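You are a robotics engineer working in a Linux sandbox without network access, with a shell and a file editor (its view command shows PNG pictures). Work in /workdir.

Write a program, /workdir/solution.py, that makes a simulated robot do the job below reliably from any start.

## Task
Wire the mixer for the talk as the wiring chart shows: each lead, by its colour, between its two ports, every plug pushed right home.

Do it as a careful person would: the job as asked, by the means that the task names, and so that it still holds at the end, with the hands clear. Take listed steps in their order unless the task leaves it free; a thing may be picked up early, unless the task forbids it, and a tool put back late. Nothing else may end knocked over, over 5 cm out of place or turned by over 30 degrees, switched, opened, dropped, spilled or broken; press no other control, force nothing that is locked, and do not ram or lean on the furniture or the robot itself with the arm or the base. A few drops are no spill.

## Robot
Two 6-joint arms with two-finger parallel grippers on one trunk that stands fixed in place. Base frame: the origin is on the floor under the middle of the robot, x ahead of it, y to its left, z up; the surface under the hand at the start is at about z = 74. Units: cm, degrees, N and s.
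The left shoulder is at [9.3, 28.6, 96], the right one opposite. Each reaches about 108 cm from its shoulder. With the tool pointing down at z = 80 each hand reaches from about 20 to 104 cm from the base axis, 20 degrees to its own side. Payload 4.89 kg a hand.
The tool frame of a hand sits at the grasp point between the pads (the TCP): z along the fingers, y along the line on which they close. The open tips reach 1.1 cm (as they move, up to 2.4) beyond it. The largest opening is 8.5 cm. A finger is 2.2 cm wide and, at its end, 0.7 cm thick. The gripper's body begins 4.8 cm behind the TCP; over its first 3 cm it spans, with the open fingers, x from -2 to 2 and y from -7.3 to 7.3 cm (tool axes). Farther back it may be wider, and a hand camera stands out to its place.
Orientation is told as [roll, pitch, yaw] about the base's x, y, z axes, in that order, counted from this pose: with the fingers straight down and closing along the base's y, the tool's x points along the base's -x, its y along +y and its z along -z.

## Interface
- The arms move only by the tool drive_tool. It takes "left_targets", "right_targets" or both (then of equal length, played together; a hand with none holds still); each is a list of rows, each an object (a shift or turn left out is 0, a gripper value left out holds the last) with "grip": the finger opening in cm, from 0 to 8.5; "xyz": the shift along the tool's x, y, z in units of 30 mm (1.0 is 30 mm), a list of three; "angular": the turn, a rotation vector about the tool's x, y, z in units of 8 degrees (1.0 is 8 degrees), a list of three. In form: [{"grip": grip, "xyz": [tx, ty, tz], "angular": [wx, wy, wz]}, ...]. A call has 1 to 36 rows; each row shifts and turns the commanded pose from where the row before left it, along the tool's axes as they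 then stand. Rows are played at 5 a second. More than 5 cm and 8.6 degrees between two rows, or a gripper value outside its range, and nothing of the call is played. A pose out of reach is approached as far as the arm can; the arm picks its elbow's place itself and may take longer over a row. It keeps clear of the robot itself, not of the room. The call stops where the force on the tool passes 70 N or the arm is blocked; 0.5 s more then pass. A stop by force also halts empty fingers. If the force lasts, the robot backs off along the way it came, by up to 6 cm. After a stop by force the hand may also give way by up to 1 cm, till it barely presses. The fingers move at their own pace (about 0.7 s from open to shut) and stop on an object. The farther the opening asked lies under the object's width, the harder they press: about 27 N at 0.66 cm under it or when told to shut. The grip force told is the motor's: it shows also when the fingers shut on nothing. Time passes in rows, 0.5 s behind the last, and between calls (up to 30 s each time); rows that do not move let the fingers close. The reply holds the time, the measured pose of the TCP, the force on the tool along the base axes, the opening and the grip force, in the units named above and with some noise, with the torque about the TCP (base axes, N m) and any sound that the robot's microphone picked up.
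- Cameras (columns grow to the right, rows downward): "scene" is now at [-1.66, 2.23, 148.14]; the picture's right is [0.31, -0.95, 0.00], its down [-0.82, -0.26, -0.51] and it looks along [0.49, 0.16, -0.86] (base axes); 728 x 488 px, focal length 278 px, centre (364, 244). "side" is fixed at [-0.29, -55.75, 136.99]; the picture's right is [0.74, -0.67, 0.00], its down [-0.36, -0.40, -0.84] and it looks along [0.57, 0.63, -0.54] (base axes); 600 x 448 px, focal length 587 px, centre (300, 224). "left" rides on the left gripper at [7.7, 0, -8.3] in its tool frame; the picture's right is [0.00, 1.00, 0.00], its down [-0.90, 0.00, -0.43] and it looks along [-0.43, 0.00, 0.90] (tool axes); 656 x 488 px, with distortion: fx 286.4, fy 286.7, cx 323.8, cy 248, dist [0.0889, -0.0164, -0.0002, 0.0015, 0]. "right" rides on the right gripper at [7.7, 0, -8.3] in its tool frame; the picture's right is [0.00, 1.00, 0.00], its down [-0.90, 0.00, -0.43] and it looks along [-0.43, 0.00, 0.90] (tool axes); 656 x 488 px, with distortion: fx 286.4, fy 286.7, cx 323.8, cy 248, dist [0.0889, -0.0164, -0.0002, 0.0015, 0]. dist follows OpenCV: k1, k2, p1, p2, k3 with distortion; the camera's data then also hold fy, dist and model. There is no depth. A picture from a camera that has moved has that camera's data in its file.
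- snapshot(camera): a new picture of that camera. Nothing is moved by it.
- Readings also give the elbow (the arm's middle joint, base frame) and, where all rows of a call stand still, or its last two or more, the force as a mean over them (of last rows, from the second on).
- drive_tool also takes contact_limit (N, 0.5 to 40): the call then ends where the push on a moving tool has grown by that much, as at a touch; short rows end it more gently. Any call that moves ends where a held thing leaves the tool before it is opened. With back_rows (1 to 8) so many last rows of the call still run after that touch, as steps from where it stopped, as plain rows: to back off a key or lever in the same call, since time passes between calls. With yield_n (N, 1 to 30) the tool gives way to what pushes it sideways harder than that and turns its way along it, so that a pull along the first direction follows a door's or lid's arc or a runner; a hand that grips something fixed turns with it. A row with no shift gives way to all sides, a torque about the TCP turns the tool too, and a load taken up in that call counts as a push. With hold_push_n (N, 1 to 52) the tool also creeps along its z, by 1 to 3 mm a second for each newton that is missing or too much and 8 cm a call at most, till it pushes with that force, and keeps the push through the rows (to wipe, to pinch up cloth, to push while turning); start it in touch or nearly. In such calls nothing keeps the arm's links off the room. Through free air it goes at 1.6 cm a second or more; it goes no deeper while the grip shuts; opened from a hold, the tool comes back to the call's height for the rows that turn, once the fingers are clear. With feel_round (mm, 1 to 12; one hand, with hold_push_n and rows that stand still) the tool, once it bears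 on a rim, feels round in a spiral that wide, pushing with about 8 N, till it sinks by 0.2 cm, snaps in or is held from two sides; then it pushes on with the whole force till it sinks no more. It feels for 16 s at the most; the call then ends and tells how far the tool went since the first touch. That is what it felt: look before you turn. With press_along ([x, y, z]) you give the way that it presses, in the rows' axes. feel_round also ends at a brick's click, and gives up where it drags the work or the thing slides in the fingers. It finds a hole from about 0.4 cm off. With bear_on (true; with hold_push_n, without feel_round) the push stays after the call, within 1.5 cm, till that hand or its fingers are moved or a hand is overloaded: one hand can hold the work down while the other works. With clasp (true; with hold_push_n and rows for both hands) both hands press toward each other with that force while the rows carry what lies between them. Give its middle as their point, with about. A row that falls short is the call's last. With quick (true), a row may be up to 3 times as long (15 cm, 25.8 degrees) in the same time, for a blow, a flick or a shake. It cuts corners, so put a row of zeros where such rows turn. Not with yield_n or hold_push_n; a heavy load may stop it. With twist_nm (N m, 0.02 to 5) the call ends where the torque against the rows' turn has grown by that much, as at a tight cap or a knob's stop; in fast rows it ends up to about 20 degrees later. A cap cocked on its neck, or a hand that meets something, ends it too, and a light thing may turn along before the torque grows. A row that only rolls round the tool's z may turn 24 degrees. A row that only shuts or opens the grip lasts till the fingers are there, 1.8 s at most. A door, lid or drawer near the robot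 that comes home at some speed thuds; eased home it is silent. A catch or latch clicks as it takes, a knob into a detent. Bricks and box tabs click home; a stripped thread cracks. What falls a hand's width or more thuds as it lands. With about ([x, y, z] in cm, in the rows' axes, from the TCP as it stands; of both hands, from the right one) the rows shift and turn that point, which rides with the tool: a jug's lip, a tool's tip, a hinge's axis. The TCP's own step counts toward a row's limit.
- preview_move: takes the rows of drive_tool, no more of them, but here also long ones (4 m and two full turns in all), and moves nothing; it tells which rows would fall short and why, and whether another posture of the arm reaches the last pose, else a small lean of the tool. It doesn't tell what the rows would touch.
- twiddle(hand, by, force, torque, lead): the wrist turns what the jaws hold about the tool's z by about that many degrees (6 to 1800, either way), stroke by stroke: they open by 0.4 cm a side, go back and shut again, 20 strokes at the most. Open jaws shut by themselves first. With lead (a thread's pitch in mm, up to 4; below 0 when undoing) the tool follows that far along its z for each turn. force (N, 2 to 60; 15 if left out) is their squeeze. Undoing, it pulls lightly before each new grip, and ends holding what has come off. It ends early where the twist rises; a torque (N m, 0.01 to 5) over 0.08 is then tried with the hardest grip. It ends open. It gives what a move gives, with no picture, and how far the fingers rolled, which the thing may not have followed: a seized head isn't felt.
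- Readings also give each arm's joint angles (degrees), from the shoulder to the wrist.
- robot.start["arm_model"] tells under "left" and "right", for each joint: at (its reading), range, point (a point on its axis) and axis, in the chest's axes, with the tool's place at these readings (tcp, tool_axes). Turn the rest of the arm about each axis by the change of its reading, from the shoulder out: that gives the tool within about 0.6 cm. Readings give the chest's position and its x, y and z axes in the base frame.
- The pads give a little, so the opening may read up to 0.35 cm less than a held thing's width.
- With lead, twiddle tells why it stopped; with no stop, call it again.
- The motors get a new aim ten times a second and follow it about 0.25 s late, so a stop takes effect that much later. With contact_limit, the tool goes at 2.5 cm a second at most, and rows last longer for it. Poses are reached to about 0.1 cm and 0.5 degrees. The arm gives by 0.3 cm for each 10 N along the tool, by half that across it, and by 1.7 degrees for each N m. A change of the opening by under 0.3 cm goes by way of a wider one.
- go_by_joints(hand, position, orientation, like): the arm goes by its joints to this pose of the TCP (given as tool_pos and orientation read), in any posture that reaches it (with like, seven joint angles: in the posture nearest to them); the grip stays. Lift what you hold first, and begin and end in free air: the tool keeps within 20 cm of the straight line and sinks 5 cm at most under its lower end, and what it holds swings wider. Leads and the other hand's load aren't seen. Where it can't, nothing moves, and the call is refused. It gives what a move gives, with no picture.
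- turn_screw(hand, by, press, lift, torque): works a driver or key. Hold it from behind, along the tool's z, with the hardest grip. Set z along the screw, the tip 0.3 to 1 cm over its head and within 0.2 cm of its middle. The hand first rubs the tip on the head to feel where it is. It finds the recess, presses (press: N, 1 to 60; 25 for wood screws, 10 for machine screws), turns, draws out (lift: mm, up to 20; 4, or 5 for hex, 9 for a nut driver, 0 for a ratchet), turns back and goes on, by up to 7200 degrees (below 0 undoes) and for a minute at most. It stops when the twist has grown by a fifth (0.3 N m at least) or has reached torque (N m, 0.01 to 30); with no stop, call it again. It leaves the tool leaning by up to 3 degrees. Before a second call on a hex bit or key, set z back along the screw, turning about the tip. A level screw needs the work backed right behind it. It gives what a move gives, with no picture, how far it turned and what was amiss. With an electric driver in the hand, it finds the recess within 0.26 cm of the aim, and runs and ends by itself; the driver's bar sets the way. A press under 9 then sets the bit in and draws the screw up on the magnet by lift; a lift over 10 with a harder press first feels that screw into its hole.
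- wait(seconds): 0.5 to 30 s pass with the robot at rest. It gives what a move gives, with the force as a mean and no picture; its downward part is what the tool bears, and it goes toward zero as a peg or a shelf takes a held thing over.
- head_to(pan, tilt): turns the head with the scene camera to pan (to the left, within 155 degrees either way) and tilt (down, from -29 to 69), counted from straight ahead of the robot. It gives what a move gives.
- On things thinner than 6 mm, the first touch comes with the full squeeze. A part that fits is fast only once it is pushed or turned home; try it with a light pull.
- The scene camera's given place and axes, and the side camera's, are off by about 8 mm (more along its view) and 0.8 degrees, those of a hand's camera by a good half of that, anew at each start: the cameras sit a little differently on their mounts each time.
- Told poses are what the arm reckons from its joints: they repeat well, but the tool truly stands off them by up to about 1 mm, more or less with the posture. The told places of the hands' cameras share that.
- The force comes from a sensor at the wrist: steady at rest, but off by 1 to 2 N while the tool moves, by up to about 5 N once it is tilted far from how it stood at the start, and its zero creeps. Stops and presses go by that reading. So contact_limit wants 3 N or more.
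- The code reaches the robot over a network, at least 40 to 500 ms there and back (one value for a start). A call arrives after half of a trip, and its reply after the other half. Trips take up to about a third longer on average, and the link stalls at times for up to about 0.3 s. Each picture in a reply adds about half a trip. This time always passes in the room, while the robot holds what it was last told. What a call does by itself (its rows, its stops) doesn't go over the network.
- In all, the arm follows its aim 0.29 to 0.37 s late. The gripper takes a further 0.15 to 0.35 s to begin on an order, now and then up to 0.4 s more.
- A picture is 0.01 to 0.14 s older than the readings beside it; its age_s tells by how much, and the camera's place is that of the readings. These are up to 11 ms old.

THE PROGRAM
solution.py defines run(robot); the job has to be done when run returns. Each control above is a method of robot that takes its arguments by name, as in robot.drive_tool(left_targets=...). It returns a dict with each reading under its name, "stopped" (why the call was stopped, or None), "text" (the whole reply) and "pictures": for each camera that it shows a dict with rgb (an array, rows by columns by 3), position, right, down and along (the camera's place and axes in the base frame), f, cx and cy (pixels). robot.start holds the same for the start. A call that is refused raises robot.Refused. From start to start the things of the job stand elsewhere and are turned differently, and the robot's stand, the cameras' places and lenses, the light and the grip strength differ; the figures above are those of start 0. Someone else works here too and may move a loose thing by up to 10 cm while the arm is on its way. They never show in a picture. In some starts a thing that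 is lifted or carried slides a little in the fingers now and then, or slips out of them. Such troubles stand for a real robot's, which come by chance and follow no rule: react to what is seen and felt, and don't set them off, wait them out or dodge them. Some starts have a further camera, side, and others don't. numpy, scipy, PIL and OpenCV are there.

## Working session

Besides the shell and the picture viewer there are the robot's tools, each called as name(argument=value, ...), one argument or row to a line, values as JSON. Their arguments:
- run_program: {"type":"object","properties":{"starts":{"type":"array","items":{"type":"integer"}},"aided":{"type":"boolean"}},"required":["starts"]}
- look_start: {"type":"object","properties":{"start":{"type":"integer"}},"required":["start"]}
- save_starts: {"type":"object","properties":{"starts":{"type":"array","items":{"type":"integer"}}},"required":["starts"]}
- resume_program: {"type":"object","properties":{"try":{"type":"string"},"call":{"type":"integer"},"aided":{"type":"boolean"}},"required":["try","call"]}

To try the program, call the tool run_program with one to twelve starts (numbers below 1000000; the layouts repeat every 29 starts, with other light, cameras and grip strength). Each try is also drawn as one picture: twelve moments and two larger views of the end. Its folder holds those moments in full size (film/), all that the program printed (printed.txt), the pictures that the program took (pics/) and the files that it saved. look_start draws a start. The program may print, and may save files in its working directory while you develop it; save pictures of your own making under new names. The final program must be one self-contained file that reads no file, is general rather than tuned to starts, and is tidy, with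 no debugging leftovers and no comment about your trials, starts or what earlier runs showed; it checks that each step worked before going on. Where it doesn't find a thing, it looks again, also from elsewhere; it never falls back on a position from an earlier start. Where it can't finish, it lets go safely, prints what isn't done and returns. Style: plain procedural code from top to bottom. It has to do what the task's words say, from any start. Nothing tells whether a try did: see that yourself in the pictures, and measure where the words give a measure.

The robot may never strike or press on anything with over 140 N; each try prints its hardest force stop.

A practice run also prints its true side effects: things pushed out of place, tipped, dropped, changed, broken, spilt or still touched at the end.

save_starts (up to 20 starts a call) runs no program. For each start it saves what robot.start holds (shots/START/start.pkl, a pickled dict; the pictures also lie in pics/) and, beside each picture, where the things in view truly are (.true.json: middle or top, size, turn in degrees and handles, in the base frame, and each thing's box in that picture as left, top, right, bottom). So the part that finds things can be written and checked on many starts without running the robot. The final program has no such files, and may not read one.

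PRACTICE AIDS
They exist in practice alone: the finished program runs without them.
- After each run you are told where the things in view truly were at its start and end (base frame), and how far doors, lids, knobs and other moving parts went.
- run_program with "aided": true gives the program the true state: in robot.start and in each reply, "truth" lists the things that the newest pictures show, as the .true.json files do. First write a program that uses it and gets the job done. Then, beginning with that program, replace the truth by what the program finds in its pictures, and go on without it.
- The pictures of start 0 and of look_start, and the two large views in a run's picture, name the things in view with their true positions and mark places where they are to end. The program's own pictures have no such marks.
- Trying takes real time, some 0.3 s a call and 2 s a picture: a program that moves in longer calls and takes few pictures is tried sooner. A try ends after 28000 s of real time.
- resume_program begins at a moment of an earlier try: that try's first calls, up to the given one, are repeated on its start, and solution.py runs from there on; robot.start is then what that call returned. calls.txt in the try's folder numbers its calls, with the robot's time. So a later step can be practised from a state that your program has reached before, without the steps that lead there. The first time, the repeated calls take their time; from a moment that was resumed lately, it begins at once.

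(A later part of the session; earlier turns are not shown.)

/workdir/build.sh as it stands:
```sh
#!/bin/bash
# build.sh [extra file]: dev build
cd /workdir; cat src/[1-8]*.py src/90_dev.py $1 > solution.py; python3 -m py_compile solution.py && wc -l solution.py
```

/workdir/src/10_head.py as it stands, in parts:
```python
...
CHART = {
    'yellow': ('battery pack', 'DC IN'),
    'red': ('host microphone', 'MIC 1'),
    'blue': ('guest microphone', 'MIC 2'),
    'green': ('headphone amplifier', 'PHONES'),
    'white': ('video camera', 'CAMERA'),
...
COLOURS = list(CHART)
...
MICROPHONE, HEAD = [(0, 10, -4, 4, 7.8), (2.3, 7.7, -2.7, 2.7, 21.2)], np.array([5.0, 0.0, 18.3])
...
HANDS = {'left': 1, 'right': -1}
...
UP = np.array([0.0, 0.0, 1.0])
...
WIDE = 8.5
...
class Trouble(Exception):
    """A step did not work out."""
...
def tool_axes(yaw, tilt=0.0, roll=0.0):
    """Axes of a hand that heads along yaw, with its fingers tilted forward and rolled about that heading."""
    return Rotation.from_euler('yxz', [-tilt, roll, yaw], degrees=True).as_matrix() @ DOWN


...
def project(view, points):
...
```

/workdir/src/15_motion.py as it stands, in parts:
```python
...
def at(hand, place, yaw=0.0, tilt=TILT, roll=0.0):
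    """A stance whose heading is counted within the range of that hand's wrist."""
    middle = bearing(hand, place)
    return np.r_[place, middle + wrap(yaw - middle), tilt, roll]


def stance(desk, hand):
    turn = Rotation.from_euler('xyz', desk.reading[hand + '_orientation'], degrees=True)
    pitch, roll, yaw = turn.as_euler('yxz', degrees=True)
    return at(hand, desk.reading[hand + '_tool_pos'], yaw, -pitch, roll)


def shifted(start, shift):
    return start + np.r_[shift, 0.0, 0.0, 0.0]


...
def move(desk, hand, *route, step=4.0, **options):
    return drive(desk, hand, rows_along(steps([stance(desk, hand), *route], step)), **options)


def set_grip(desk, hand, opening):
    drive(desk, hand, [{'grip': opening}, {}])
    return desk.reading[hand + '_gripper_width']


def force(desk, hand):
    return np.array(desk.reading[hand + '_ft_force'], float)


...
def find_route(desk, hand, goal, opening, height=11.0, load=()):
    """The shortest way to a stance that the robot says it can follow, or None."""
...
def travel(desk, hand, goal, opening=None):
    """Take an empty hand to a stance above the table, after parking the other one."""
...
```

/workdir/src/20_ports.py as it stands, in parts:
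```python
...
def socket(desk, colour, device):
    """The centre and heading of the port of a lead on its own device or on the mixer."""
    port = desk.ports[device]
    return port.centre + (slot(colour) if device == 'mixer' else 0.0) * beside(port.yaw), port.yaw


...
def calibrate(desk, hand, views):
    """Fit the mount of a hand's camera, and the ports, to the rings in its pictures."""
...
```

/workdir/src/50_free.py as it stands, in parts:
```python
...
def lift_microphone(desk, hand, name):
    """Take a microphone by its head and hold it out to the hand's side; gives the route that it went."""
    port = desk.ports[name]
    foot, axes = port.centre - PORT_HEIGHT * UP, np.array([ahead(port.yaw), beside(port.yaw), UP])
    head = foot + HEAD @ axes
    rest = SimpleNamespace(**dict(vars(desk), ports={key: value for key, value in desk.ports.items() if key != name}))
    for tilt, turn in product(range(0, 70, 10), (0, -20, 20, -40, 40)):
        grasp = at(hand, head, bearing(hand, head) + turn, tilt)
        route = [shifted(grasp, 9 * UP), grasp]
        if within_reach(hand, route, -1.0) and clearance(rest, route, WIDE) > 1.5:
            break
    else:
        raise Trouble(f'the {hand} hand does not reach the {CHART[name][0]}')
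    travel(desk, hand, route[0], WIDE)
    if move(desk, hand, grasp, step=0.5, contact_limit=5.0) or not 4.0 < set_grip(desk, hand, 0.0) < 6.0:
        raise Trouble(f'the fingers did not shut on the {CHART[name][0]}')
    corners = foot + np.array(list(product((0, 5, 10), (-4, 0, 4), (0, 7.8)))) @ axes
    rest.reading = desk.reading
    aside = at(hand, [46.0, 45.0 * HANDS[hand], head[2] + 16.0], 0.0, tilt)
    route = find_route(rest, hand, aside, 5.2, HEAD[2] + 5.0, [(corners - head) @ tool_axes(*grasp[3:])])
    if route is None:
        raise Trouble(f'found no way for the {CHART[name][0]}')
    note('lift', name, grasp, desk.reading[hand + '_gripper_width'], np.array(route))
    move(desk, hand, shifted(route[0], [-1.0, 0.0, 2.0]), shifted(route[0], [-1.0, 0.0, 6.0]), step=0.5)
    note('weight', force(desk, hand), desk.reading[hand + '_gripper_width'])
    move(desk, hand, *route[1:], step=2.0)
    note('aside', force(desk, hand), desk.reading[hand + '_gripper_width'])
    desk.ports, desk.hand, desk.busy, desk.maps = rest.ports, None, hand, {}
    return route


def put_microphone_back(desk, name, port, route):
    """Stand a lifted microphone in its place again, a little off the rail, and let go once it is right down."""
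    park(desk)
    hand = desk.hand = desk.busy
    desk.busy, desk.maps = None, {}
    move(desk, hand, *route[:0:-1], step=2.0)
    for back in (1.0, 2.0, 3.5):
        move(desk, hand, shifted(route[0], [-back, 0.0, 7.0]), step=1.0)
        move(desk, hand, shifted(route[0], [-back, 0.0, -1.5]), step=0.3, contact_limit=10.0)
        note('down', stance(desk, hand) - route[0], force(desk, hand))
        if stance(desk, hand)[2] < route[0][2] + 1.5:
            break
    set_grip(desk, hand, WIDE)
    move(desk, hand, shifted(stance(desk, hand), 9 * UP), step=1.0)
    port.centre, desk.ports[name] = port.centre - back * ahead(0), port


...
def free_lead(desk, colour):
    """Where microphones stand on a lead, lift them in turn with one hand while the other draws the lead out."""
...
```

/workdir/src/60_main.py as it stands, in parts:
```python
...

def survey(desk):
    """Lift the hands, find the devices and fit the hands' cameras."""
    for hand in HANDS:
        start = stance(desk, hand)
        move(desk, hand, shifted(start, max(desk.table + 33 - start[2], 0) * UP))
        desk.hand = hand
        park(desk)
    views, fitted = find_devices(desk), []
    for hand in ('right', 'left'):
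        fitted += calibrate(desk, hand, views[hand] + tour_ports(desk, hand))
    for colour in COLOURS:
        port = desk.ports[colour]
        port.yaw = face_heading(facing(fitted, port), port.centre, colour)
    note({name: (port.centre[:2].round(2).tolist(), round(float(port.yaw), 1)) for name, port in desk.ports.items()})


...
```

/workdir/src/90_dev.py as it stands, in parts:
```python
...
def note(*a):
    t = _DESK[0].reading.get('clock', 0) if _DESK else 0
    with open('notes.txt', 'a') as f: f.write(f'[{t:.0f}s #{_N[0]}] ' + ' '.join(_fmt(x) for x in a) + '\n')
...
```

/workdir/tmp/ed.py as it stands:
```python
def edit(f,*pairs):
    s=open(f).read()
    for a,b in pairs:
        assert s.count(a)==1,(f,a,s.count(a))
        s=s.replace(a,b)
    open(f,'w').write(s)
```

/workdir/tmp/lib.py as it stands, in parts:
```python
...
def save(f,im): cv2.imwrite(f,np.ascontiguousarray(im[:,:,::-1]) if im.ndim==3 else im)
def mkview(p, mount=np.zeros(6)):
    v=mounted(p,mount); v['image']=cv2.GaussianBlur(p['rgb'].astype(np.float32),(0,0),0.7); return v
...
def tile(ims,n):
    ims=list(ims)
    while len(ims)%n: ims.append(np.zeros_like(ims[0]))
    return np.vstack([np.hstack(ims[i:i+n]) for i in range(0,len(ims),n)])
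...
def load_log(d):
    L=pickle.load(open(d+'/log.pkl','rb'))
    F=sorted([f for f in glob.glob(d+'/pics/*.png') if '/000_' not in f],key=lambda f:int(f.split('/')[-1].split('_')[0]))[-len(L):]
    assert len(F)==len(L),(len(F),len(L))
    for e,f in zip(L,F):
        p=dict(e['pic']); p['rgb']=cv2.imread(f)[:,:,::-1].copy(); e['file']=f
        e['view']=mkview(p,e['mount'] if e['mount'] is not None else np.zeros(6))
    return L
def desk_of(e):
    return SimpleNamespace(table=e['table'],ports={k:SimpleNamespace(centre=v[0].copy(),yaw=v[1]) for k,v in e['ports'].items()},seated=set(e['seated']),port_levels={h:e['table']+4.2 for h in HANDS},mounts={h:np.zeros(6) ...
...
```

```bash
cd /workdir && python3 - <<'E'
exec(open('tmp/ed.py').read())
s=open('src/50_free.py').read()
a=s.index("    travel(desk, hand, route[0], WIDE)"); b=s.index('def put_microphone_back')
s=s[:a]+'''    travel(desk, hand, route[0], WIDE)
    if not move(desk, hand, grasp, step=0.5, contact_limit=5.0):
        corners = foot + np.array(list(product((0, 5, 10), (-4, 0, 4), (0, 7.8)))) @ axes
        aside, rest.reading = at(hand, [46.0, 45.0 * HANDS[hand], head[2] + 16.0], 0.0, tilt), desk.reading
        way = find_route(rest, hand, aside, WIDE, HEAD[2] + 6.0, [(corners - head) @ tool_axes(*grasp[3:])])
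        if way and 4.0 < set_grip(desk, hand, 0.0) < 6.0:
            move(desk, hand, shifted(way[0], [-1.0, 0.0, 2.0]), shifted(way[0], [-1.0, 0.0, 6.0]), step=0.5)
            note('lift', name, grasp, desk.reading[hand + '_gripper_width'], force(desk, hand))
            if force(desk, hand)[2] < -8.0:
                move(desk, hand, *way[1:], step=2.0)
                desk.ports, desk.hand, desk.busy, desk.maps = rest.ports, None, hand, {}
                return way
    set_grip(desk, hand, WIDE)
    move(desk, hand, route[0], step=1.0)
    raise Trouble(f'the {CHART[name][0]} could not be lifted')


'''+s[b:]
open('src/50_free.py','w').write(s)
edit('src/50_free.py',("""        if stance(desk, hand)[2] < route[0][2] + 1.5:
            break
""","""        if stance(desk, hand)[2] < route[0][2] + 2.0:
            break
    for _ in range(8):
        if force(desk, hand)[2] < -4.0:
            move(desk, hand, shifted(stance(desk, hand), -0.25 * UP))
    note('down', stance(desk, hand) - route[0], force(desk, hand))
"""),
('"""Take a microphone by its head and hold it out to the hand\'s side; gives the route that it went."""','"""Take a microphone by its head and hold it out to the hand\'s side; gives the way that it went."""'))
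edit('src/60_main.py',("""    survey(desk)
    for turn in range(3):
""","""    survey(desk)
    for colour in COLOURS:
        try:
            free_lead(desk, colour)
        except Trouble as trouble:
            print(f'{colour} lead: {trouble}')
    for turn in range(3):
"""))
E
./build.sh
```

```text
1512 solution.py
```

run_program(
  starts=[245,253,259],
)

```text
start 245: the program ran to its end; ended at 1521 s after 834 calls; force stops 0; side effects: none; picture: runs/031_start245/film.png
truly, at the start (base frame, cm): yellow lead middle [62.0, 14.2, 74.2]; yellow plug middle [66.8, 40.1, 74.6], turned 8.0 degrees; yellow plug middle [57.0, -11.7, 74.6], turned 164.0 degrees; red lead middle [34.9, -0.2, 74.3]; red plug middle [32.5, 27.1, 74.7], turned -142.0 degrees; red plug middle [37.3, -27.5, 74.7], turned -68.0 degrees; blue lead middle [53.1, -8.8, 74.3]; blue plug middle [52.1, 18.6, 74.7], turned -153.0 degrees; blue plug middle [53.9, -36.1, 74.7], turned -8.0 degrees; green lead middle [43.1, -7.7, 74.3]; green plug middle [43.5, 19.7, 74.7], turned -170.0 degrees; green plug middle [42.6, -35.1, 74.7], turned -173.0 degrees; white lead middle [49.8, 5.8, 74.3]; white plug middle [47.3, 32.2, 74.6], turned -178.0 degrees; white plug middle [49.5, -20.6, 74.6], turned 4.0 degrees; host microphone middle [66.1, 28.0, 84.7], turned -90.0 degrees
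truly, at the end (base frame, cm): yellow lead middle [51.8, 19.9, 75.7]; yellow plug middle [49.3, 36.7, 78.2], turned -77.0 degrees; yellow plug middle [59.2, 7.3, 78.3], turned 104.0 degrees; red lead middle [46.7, 17.6, 76.6]; red plug middle [60.0, 28.7, 78.3], turned -40.0 degrees; red plug middle [60.0, 2.8, 78.3], turned 33.0 degrees; blue lead middle [44.5, 5.8, 75.9]; blue plug middle [57.1, 17.3, 78.3], turned -80.0 degrees; blue plug middle [59.7, -1.7, 78.3], turned 111.0 degrees; green lead middle [44.1, -13.5, 76.9]; green plug middle [59.5, -6.2, 78.3], turned 87.0 degrees; green plug middle [57.9, -22.6, 78.3], turned 160.0 degrees; white lead middle [45.5, -25.6, 76.3]; white plug middle [58.4, -10.6, 78.3], turned 88.0 degrees; white plug middle [56.4, -36.5, 78.3], turned -100.0 degrees; label middle [49.8, -80.0, 81.5], turned -90.0 degrees
yellow lead: the yellow lead is caught
yellow lead: the yellow lead is caught
All five leads are wired as the chart shows.

start 253: the program ran to its end; ended at 2171 s after 1227 calls; force stops 0; side effects: none; picture: runs/031_start253/film.png
truly, at the start (base frame, cm): yellow lead middle [44.8, 10.5, 74.3]; yellow plug middle [44.7, 36.8, 74.6], turned 18.0 degrees; yellow plug middle [43.7, -15.8, 74.6], turned -3.0 degrees; red lead middle [33.1, -12.3, 74.3]; red plug middle [28.8, 14.8, 74.7], turned 0.0 degrees; red plug middle [37.2, -39.4, 74.7], turned -134.0 degrees; blue lead middle [42.0, -5.1, 74.3]; blue plug middle [40.2, 22.1, 74.7], turned -148.0 degrees; blue plug middle [41.0, -32.4, 74.7], turned -11.0 degrees; green lead middle [35.5, 9.1, 74.3]; green plug middle [35.1, 36.3, 74.7], turned -172.0 degrees; green plug middle [35.7, -18.1, 74.7], turned -2.0 degrees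; white lead middle [35.9, -4.7, 74.4]; white plug middle [36.0, 20.0, 74.6], turned 22.0 degrees; white plug middle [26.8, -28.9, 74.6], turned 169.0 degrees; guest microphone middle [53.1, 16.0, 84.6], turned -84.0 degrees
truly, at the end (base frame, cm): yellow lead middle [37.8, 20.9, 75.9]; yellow plug middle [48.5, 38.1, 78.3], turned 63.0 degrees; yellow plug middle [49.4, 6.4, 78.3], turned -99.0 degrees; red lead middle [36.2, 13.5, 75.7]; red plug middle [49.6, 26.8, 78.3], turned -55.0 degrees; red plug middle [50.3, 1.9, 78.3], turned -170.0 degrees; blue lead middle [38.6, -0.2, 75.9]; blue plug middle [47.5, 15.4, 78.3], turned 47.0 degrees; blue plug middle [50.2, -2.6, 78.3], turned -178.0 degrees; green lead middle [36.3, -15.3, 75.8]; green plug middle [50.1, -7.1, 78.3], turned 6.0 degrees; green plug middle [49.4, -21.8, 78.3], turned -179.0 degrees; white lead middle [31.7, -23.0, 75.1]; white plug middle [49.2, -11.6, 78.3], turned -92.0 degrees; white plug middle [18.7, -44.4, 74.6], turned 134.0 degrees; label middle [39.8, -80.0, 81.5], turned -90.0 degrees
red lead: the fingers came down on something at the red plug
white lead: the white plug is not where it was seen
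white lead: the white plug is not where it was seen
white lead: the white plug is not where it was seen
white lead: the white plug is not where it was seen
white lead: the white plug is not where it was seen
white lead: the white plug is not where it was seen
white lead: the white plug is not where it was seen
white lead: the white plug is not where it was seen
white lead: the white plug is not where it was seen
white lead: the white plug is not where it was seen
white lead: the white plug is not where it was seen
white lead: the white plug is not where it was seen
white lead: the fingers did not shut on the white lead alone
white lead: the white plug is not where it was seen
white lead: the white plug is not where it was seen
white lead: the white plug is not where it was seen
white lead: the white plug is not where it was seen
white lead: the white plug is not where it was seen
white lead: the white plug is not where it was seen
Not done: the white lead is not in the video camera.

start 259: the program ran to its end; ended at 2935 s after 2192 calls; force stops 0; side effects: none; picture: runs/031_start259/film.png
truly, at the start (base frame, cm): yellow lead middle [47.0, 10.6, 74.3]; yellow plug middle [46.1, 36.9, 74.6], turned 180.0 degrees; yellow plug middle [47.7, -15.8, 74.6], turned -89.0 degrees; red lead middle [36.2, 9.1, 74.3]; red plug middle [31.7, 36.1, 74.7], turned -11.0 degrees; red plug middle [39.8, -17.8, 74.7], turned 179.0 degrees; blue lead middle [55.2, 8.0, 74.3]; blue plug middle [54.9, 35.4, 74.7], turned -158.0 degrees; blue plug middle [55.4, -19.4, 74.7], turned -4.0 degrees; green lead middle [37.8, 0.5, 74.3]; green plug middle [40.7, 27.7, 74.7], turned -157.0 degrees; green plug middle [34.7, -26.7, 74.7], turned -172.0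 degrees; white lead middle [48.5, -2.7, 74.3]; white plug middle [52.6, 23.6, 74.6], turned 171.0 degrees; white plug middle [44.3, -29.0, 74.6], turned 141.0 degrees; headphone amplifier middle [64.3, -17.5, 78.5], turned -85.0 degrees
truly, at the end (base frame, cm): yellow lead middle [46.3, 25.7, 75.9]; yellow plug middle [57.5, 41.9, 78.3], turned -28.0 degrees; yellow plug middle [58.4, 11.4, 78.3], turned 150.0 degrees; red lead middle [45.0, 18.9, 76.0]; red plug middle [58.1, 31.9, 78.3], turned -40.0 degrees; red plug middle [59.3, 6.9, 78.3], turned -91.0 degrees; blue lead middle [45.8, 11.5, 75.6]; blue plug middle [60.4, 22.0, 78.3], turned 11.0 degrees; blue plug middle [59.3, 2.4, 78.3], turned 162.0 degrees; green lead middle [45.4, -10.2, 75.9]; green plug middle [59.2, -2.1, 78.3], turned 5.0 degrees; green plug middle [60.5, -17.3, 78.3], turned 156.0 degrees; white lead middle [45.4, -19.1, 76.4]; white plug middle [58.3, -6.6, 78.3], turned 90.0 degrees; white plug middle [58.6, -30.4, 78.3], turned -108.0 degrees; label middle [49.8, -75.0, 81.5], turned -90.0 degrees
red lead: the red plug did not go home
blue lead: the blue plug did not go home
green lead: the green plug did not go home
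green lead: the green plug did not go home
green lead: the green plug did not go home
green lead: the green plug did not go home
green lead: the green plug did not go home
green lead: the green plug did not go home
green lead: the green plug did not go home
green lead: the green plug did not go home
green lead: the green plug did not go home
green lead: the green plug did not go home
All five leads are wired as the chart shows.
```

```bash
cd /workdir; grep -v " inhand \| port \| search \| inspect " runs/031_start259/notes.txt | grep "home\|stuck\|missed" | awk 'NR<=9' | cut -c1-1400
```

```text
[206s #138] blue blue (0.0, 0.0) home -3.50:-0(0,0)[-0.03,0.01] -3.26:0(-0,0)[-0.03,0.03] -3.09:-0(-0,-0)[-0.02,-0.08] -2.98:-0(0,-0)[0.02,0.00] -2.76:0(0,-0)[0.04,-0.02] -2.63:1(-1,-0) -2.42:1(-1,0) -2.19:-0(0,0) -1.92:2(2,-0) -1.73:3(1,-0) -1.30:3(2,0) -1.20:4(1,0) -1.13:7(0,1) -1.02:9(1,3) -0.95:12(1,4) -0.68:9(0,4) -0.48:9(0,4) -0.41:9(1,6) -0.22:9(0,6) -0.10:9(1,6) -0.04 SNAP 13 turned [0.03, -0.2, 0.19]
[277s #187] yellow yellow (0.0, 0.0) home -1.44:-0(0,0)[0.04,-0.02] -1.26:-0(-0,-0)[-0.04,0.00] -1.11:-0(-0,-0)[-0.04,-0.02] -0.91:0(-0,-0)[0.09,0.07] -0.75:1(1,0)[0.04,0.00] -0.66:3(1,0) -0.59:5(0,1) -0.54:6(1,3) -0.47:7(1,6) -0.42:10(1,6) -0.21:9(1,6) -0.05 SNAP 9 turned [-0.17, -0.13, -0.0]
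[355s #243] red red (0.0, 0.0) home -3.48:-0(0,0)[-0.06,0.03] -3.26:0(-0,-0)[0.06,0.03] -3.09:-0(-1,0)[-0.04,-0.00] -3.02:-1(-0,-0)[-0.03,-0.00] -2.78:-1(-0,0)[0.09,-0.02] -2.57:0(-1,-0) -2.41:-0(-1,0) -2.14:0(-0,-0) -1.89:1(-1,0) -1.67:4(-1,3) -1.35:3(-1,1) -1.13:4(-1,1) -1.07:7(-0,2) -0.99:9(-0,4) -0.89:12(-0,5) -0.69:10(-0,4) -0.45:9(-0,4) -0.44:9(-0,4) -0.26:9(-0,6) -0.07:9(0,6) 0.02 SNAP 15 turned [-0.05, -0.24, -0.1]
[454s #302] yellow mixer (0.0, 0.0) home -1.39:-0(0,0)[-0.07,-0.04] -1.19:-0(0,0)[-0.04,-0.01] -1.03:-0(0,1)[0.06,-0.02] -0.92:-0(2,0)[0.04,-0.05] -0.82:2(3,-0)[0.04,-0.03] -0.68:4(3,2) -0.62:4(2,-0) -0.49:8(0,2) -0.49:8(0,2) -0.41:9(1,5) -0.23:9(-0,4) -0.05 SNAP 11 turned [-0.29, -0.2, -0.19]
[556s #361] red mixer (0.0, 0.0) missed -3.46:-0(0,0)[0.09,-0.06] -3.35:-0(0,0)[-0.02,0.03] -3.15:-0(0,-0)[0.00,0.06] -2.96:-0(0,-0)[0.03,-0.06] -2.82:0(0,0)[-0.03,-0.05] -2.78:4(-0,1)[-0.02,-0.06] -2.78:8(-1,2)[-0.02,-0.06] -2.78:12(-2,2)[-0.02,-0.08] turned [0.08, -0.91, -0.2]
[565s #370] red mixer (0.0, 0.22) missed -3.51:-0(0,0)[0.12,0.02] -3.26:0(0,0)[0.01,0.03] -3.15:0(-0,0)[-0.08,0.01] -2.96:1(-1,0)[0.03,0.00] -2.82:1(0,0)[-0.04,0.01] -2.80:6(-1,1)[-0.03,-0.01] -2.79:8(-1,2)[-0.02,-0.01] turned [0.2, -0.01, -0.49]
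[573s #379] red mixer (0.0, -0.22) missed -3.42:-0(0,0)[-0.06,0.01] -3.29:0(-0,-0)[-0.01,0.00] -3.10:-0(-0,-0)[-0.00,-0.02] -2.90:-0(0,-0)[0.01,0.00] -2.81:1(0,0)[-0.09,-0.03] -2.80:5(-0,2)[-0.09,-0.04] -2.78:10(-1,2)[-0.08,-0.06] turned [-0.48, -0.61, -0.0]
[586s #390] red mixer (0.2, 0.1) missed -3.50:-0(0,0)[-0.01,0.04] -3.31:-0(0,0)[0.01,-0.07] -3.10:-0(-0,0)[0.05,0.04] -2.98:-0(-0,0)[-0.07,0.04] -2.82:2(0,1)[-0.02,-0.09] -2.81:5(-1,-0)[-0.03,-0.09] -2.80:11(-2,2)[-0.01,-0.09] turned [-0.0, -0.59, -0.1]
[593s #398] red mixer (-0.2, 0.1) missed -3.43:-0(0,0)[0.00,-0.04] -3.34:-0(-0,1)[0.04,-0.06] -3.13:0(-0,0)[-0.06,0.05] -2.94:1(-0,0)[-0.03,0.07] -2.84:2(-1,1)[-0.00,-0.05] -2.82:6(-1,2)[-0.01,-0.06] turned [0.02, -0.29, -0.0]
```

```bash
cd /workdir && sed -E 's/([0-9]\.[0-9]{2})[0-9]+/\1/g' runs/031_start259/notes.txt | grep -v " search \| inspect \| check " | sed -E 's/(home|missed|stuck) -.* ([-0-9.]+:[-0-9]+\([^ ]*( [-0-9.]+ SNAP [-0-9]+)?) turned.*/\1 .. \2/' | cut -c1-190 | awk '!/missed/ || (++m%9==1)' | head -75
```

```text
[65s #43] calibrate right [-1.55, 0.13, 0.86] [-0.64, 2.9, 0.03] z 78.56 n {'mixer': 27, 'yellow': 0, 'red': 0, 'blue': 0, 'green': 7, 'white': 4} res 0.56 10.05
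[94s #69] calibrate left [0.72, -0.21, 0.28] [0.15, -0.4, 0.03] z 78.21 n {'mixer': 39, 'yellow': 4, 'red': 5, 'blue': 3, 'green': 4, 'white': 0} res 0.17 0.43
[94s #69] {'mixer': ([59.79, 2.41], -0.7), 'yellow': ([59.1, 42.11], 8.0), 'red': ([58.68, 31.98], 4.5), 'blue': ([60.91, 22.06], 0.5), 'green': ([59.29, -17.91], 5.5), 'white': ([60.65, -29
[114s #78] shift blue [54.87, 34.46, 74.61] 90.0 to [50.37, 34.46, 74.61] 90.0
[129s #86] pick blue left [54.31, 34.26, 76.82, 90.0, 0.0, -15.0] above -0.09 gap -0.03 width 1.48 F [0.7, 0.9, 0.3] 12.0 hold [-0.19, 0.0, 2.15]
[164s #105] pick blue left [50.52, 33.83, 76.65, 90.0, 15.0, 0.0] above -0.04 gap 0.02 width 1.41 F [-0.1, 0.8, -0.3] 7.7 hold [-0.14, 0.0, 2.12]
[178s #113] port blue blue [60.94, 22.04, 78.21] -0.28 moved [0.03, -0.02, 0.0]
[183s #115] inhand blue left raw [0.5, 0.98, 0.02, 0.34] clear [0.34, 0.21] change [0.01, 0.01, -0.04, 0.46]
[206s #138] blue blue (0.0, 0.0) home .. -0.10:9(1,6) -0.04 SNAP 13
[243s #163] pick yellow left [46.07, 36.18, 76.65, 91.5, 15.0, 0.0] above -0.0 gap 0.06 width 1.12 F [-0.4, 0.4, -0.1] 9.8 hold [-0.16, 0.0, 2.27]
[257s #171] port yellow yellow [59.09, 42.12, 78.21] 6.87 moved [-0.0, 0.02, 0.0]
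[262s #173] inhand yellow left raw [0.17, 3.14, 1.04, 0.34] clear [0.34, 0.37] change [0.04, 0.03, -0.09, 2.37]
[277s #187] yellow yellow (0.0, 0.0) home .. -0.21:9(1,6) -0.05 SNAP 9
[310s #210] pick red left [31.89, 34.52, 76.65, 99.0, 15.0, 0.0] above -0.02 gap 0.04 width 1.41 F [0.0, 0.3, -0.4] 8.9 hold [-0.18, 0.0, 2.12]
[328s #218] port red red [58.67, 31.98, 78.21] 4.42 moved [-0.01, -0.0, 0.0]
[333s #220] inhand red left raw [-0.52, -1.21, -0.25, -4.08] clear [0.46, 0.41] change [-0.1, -0.01, 0.06, 2.06]
[355s #243] red red (0.0, 0.0) home .. -0.07:9(0,6) 0.02 SNAP 15
[372s #254] shift yellow [49.99, -1.03, 74.61] -73.5 to [45.67, -2.31, 74.61] -73.5
[386s #262] pick yellow left [49.93, -0.84, 76.45, -73.5, 0.0, 0.0] above 0.38 gap 0.44 width 1.16 F [-0.1, 0.1, 0.5] 10.0 hold [-0.13, -0.0, 2.27]
[421s #281] pick yellow left [45.66, -1.42, 76.65, -75.0, 15.0, 0.0] above -0.02 gap 0.04 width 1.12 F [0.2, 0.4, 0.6] 8.0 hold [-0.22, 0.0, 2.25]
[434s #286] port yellow mixer [59.92, 11.38, 78.21] -0.46 moved [0.02, -0.03, 0.0]
[440s #288] inhand yellow left raw [0.54, 1.69, 1.64, 2.01] clear [0.40, 0.37] change [0.07, 0.05, -0.05, -0.02]
[454s #302] yellow mixer (0.0, 0.0) home .. -0.23:9(-0,4) -0.05 SNAP 11
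[478s #318] shift red [38.88, -9.37, 74.61] -90.0 to [43.38, -9.37, 74.61] -90.0
[492s #326] pick red right [38.88, -9.17, 76.45, -90.0, 0.0, 0.0] above -0.03 gap 0.03 width 1.41 F [0.0, 0.5, -0.2] 8.8 hold [-0.26, -0.0, 1.81]
[527s #345] pick red right [43.31, -8.65, 76.65, -88.5, 15.0, 0.0] above -0.03 gap 0.03 width 1.41 F [0.1, 0.5, -0.2] 7.6 hold [-0.15, -0.0, 2.07]
[541s #350] port red mixer [60.25, 7.04, 78.56] -0.21 moved [0.36, 0.16, 0.35]
[547s #352] inhand red right raw [-8.27, 13.8, -9.14, 10.66] clear [0.40, 0.14] change [0.31, -0.37, -0.46, 2.89]
[556s #361] red mixer (0.0, 0.0) missed .. -2.78:12(-2,2)[-0.02,-0.08]
[577s #382] inhand red right raw [-8.15, 12.85, -8.88, 8.24] clear [0.46, 0.15] change [0.24, -0.36, -0.43, 3.81]
[605s #409] inhand red right raw [-8.14, 12.9, -9.04, 10.01] clear [0.44, 0.15] change [0.29, -0.36, -0.42, 2.68]
[629s #433] TROUBLE red mixer the red plug did not go home
[674s #457] pick red left [52.43, 2.96, 76.65, -1.5, 15.0, 0.0] above -0.02 gap 0.04 width 1.41 F [0.5, 1.3, 0.6] 8.8 hold [-0.17, 0.0, 2.07]
[684s #462] port red mixer [59.88, 6.9, 78.21] -0.95 moved [-0.37, -0.13, -0.35]
[690s #464] inhand red left raw [0.83, -1.23, 0.94, -1.71] clear [0.55, 0.36] change [-0.04, 0.04, 0.05, 0.29]
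[710s #485] red mixer (0.0, 0.0) home .. -0.25:9(0,6) -0.10 SNAP 11
[734s #501] shift blue [55.42, -17.63, 74.61] -81.0 to [50.97, -18.33, 74.61] -81.0
[750s #509] pick blue right [54.83, -17.52, 76.82, -81.0, 0.0, 15.0] above -0.07 gap -0.01 width 1.48 F [-0.7, 0.3, -0.9] 11.6 hold [-0.16, -0.0, 2.15]
[784s #528] pick blue right [50.95, -17.73, 76.65, -78.0, 15.0, 0.0] above -0.02 gap 0.04 width 1.41 F [-0.2, 0.5, -0.8] 8.9 hold [-0.19, -0.0, 2.1]
[799s #533] port blue mixer [60.17, 2.52, 78.56] -0.57 moved [0.36, 0.11, 0.35]
[804s #535] inhand blue right raw [-8.21, 13.13, -8.69, 6.07] clear [0.28, 0.09] change [0.18, -0.36, -0.45, 5.42]
[812s #542] blue mixer (0.0, 0.0) missed .. -2.88:9(0,2)[0.05,-0.02]
[831s #561] inhand blue right raw [-8.17, 12.65, -8.54, 4.66] clear [0.28, 0.07] change [0.14, -0.36, -0.43, 6.0]
[859s #588] inhand blue right raw [-8.14, 12.92, -8.59, 5.38] clear [0.30, 0.07] change [0.16, -0.36, -0.44, 5.74]
[884s #613] TROUBLE blue mixer the blue plug did not go home
[928s #637] pick blue left [52.56, -1.54, 76.65, 0.0, 15.0, 0.0] above -0.0 gap 0.06 width 1.41 F [0.5, 1.2, 0.9] 8.2 hold [-0.16, 0.0, 2.12]
[938s #642] port blue mixer [59.83, 2.43, 78.21] -0.99 moved [-0.33, -0.08, -0.35]
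[944s #644] inhand blue left raw [0.89, 0.0, 1.54, -0.33] clear [0.34, 0.18] change [0.0, 0.05, 0.01, 0.31]
[965s #666] blue mixer (0.0, 0.0) home .. -0.12:10(2,6) -0.02 SNAP 10
[1007s #693] pick white right [44.39, -28.27, 76.65, -97.5, 15.0, 0.0] above 0.03 gap 0.09 width 1.12 F [-0.5, 0.6, -0.2] 10.5 hold [-0.08, -0.0, 2.27]
[1027s #697] drawn out [41.82, -59.9, 92.18, -90.02, 15.0, 0.29] None [41.8, -59.89, 92.28, -89.87, 15.4, 0.1]
[1042s #700] port white white [60.4, -30.45, 78.56] -4.96 moved [-0.25, -1.16, 0.0]
[1048s #702] inhand white right raw [-7.93, 12.18, -9.07, 11.66] clear [0.18, 0.05] change [0.36, -0.36, -0.4, 1.24]
[1063s #717] white white (0.0, 0.0) home .. -0.45:12(-1,5) -0.20 SNAP 11
[1098s #739] pick green right [34.78, -25.4, 76.65, -93.0, 15.0, 0.0] above -0.02 gap 0.04 width 1.41 F [-0.6, 0.7, -0.5] 9.4 hold [-0.19, -0.0, 2.13]
[1119s #743] drawn out [33.84, -59.83, 92.02, -89.5, 14.8, -0.39] None [33.66, -59.89, 92.2, -89.68, 14.8, -0.29]
[1139s #746] port green green [59.65, -17.78, 78.56] 5.84 moved [0.36, 0.13, 0.35]
[1145s #748] inhand green right raw [-8.03, 10.23, -9.29, 10.95] clear [0.30, 0.07] change [0.32, -0.35, -0.33, 0.18]
[1168s #771] green green (0.0, 0.0) stuck .. 0.08:-0(0,0)
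[1171s #772] TROUBLE green green the green plug did not go home
[1184s #781] shift green [57.27, -17.03, 74.61] 40.5 to [54.35, -13.61, 74.61] 40.5
[1200s #789] pick green right [55.64, -17.44, 76.89, 40.5, 0.0, -19.0] above -0.07 gap -0.01 width 1.44 F [-1.1, 0.7, -0.2] 12.1 hold [-1.54, -0.0, 2.33]
[1240s #809] pick green right [53.98, -14.21, 76.65, 48.0, 15.0, 0.0] above -0.02 gap 0.04 width 1.41 F [-1.5, -0.4, -0.3] 8.7 hold [-0.13, 0.0, 2.06]
[1249s #814] port green green [61.44, -17.12, 78.56] 0.57 moved [1.79, 0.67, 0.0]
[1252s #817] port green green [61.43, -17.11, 78.56] 0.99 moved [-0.01, 0.0, 0.0]
[1257s #819] inhand green right raw [-7.84, 8.76, -8.5, 3.65] clear [0.30, 0.07] change [0.12, -0.34, -0.29, 3.95]
[1266s #828] green green (0.0, 0.0) missed .. -2.71:12(-1,2)[-0.06,-0.00]
[1289s #850] inhand green right raw [-7.94, 9.74, -8.38, 2.58] clear [0.28, 0.07] change [0.08, -0.35, -0.33, 5.34]
[1321s #882] inhand green right raw [-7.83, 8.55, -8.37, 2.22] clear [0.31, 0.07] change [0.08, -0.34, -0.28, 4.71]
[1349s #911] TROUBLE green green the green plug did not go home
[1388s #933] pick green right [51.88, -13.81, 76.65, 27.0, 15.0, 0.0] above 0.01 gap 0.07 width 1.41 F [-1.2, -0.1, 0.1] 7.2 hold [-0.22, 0.0, 2.12]
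[1397s #938] port green green [61.41, -17.23, 78.56] 0.55 moved [-0.02, -0.12, 0.0]
[1403s #940] inhand green right raw [-7.7, 8.04, -8.32, 2.56] clear [0.28, 0.09] change [0.09, -0.34, -0.26, 4.17]
[1412s #949] green green (0.0, 0.0) missed .. -2.57:10(-1,2)
[1435s #972] inhand green right raw [-7.73, 8.76, -8.32, 2.91] clear [0.30, 0.09] change [0.1, -0.34, -0.29, 4.47]
```

```bash
cd /workdir && cat > tmp/t5.py <<'E'
exec(open('tmp/lib.py').read())
L=load_log('runs/031_start259')
L=[e for e in L if e['n']<=69]
print([(e['n'],e['cam'][0]) for e in L])
e=[e for e in L if e['ports'].get('mixer') and len(e['ports'])==6][0]
print(e['n'],{k:(v[0].round(1).tolist(),v[1]) for k,v in e['ports'].items()})
desk=desk_of(e)
views=[mkview(x['view']) for x in L if x['cam']=='right']
ims=[]
for v in views:
    im=v['rgb'].copy()
    for colour in COLOURS:
        for device in (colour,'mixer'):
            c,yaw=socket(desk,colour,device); u=project(v,c)
            if abs(u).max()<2000: cv2.drawMarker(im,tuple(map(int,u)),(255,0,255),0,8)
    ims.append(cv2.resize(im[:330],None,fx=.65,fy=.65,interpolation=cv2.INTER_AREA))
save('tmp/a.png',tile(ims,3))
for i in range(3):
    views=calibrate(desk,'right',views)
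    print({k:(v.centre.round(1).tolist(),round(float(v.yaw),1)) for k,v in desk.ports.items()})
E
python3 tmp/t5.py
```

```text
[(8, 'l'), (11, 'l'), (16, 'r'), (19, 'r'), (22, 'r'), (25, 'r'), (28, 'r'), (31, 'r'), (34, 'r'), (37, 'r'), (40, 'r'), (43, 'r'), (48, 'l'), (51, 'l'), (54, 'l'), (57, 'l'), (60, 'l'), (63, 'l'), (66, 'l'), (69, 'l')]
22 {'mixer': ([60.4, 1.6, 78.2], np.float64(0.0)), 'yellow': ([59.6, 41.8, 78.2], 0.0), 'red': ([59.2, 31.5, 78.2], 0.0), 'blue': ([61.5, 21.4, 78.2], -20.0), 'green': ([59.4, -17.9, 78.2], 0.0), 'white': ([60.1, -29.9, 78.2], 0.0)}
calibrate right [-1.55, 0.13, 0.86] [-0.64, 2.9, 0.03] z 78.56 n {'mixer': 27, 'yellow': 0, 'red': 0, 'blue': 0, 'green': 7, 'white': 4} res 0.56 10.05
{'mixer': ([60.3, 2.4, 78.6], -0.9), 'yellow': ([59.6, 41.8, 78.2], 0.0), 'red': ([59.2, 31.5, 78.2], 0.0), 'blue': ([61.5, 21.4, 78.2], -20.0), 'green': ([59.7, -17.7, 78.6], 0.0), 'white': ([60.7, -29.3, 78.6], 0.0)}
calibrate right [-0.11, -0.16, 1.31] [-0.42, -0.37, 0.2] z 78.33 n {'mixer': 37, 'yellow': 0, 'red': 0, 'blue': 1, 'green': 7, 'white': 4} res 0.19 0.73
{'mixer': ([59.8, 2.6, 78.3], -0.9), 'yellow': ([59.6, 41.8, 78.2], 0.0), 'red': ([59.2, 31.5, 78.2], 0.0), 'blue': ([61.5, 21.4, 78.2], -20.0), 'green': ([59.3, -17.8, 78.3], 0.0), 'white': ([60.0, -30.3, 78.3], 0.0)}
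calibrate right [-0.15, -0.16, 1.3] [-0.42, -0.3, 0.17] z 78.33 n {'mixer': 39, 'yellow': 1, 'red': 2, 'blue': 1, 'green': 7, 'white': 4} res 0.16 0.5
{'mixer': ([59.8, 2.6, 78.3], -0.8), 'yellow': ([59.6, 41.8, 78.2], 0.0), 'red': ([58.7, 32.2, 78.3], 0.0), 'blue': ([61.5, 21.4, 78.2], -20.0), 'green': ([59.3, -17.8, 78.3], 0.0), 'white': ([60.0, -30.3, 78.3], 0.0)}
```

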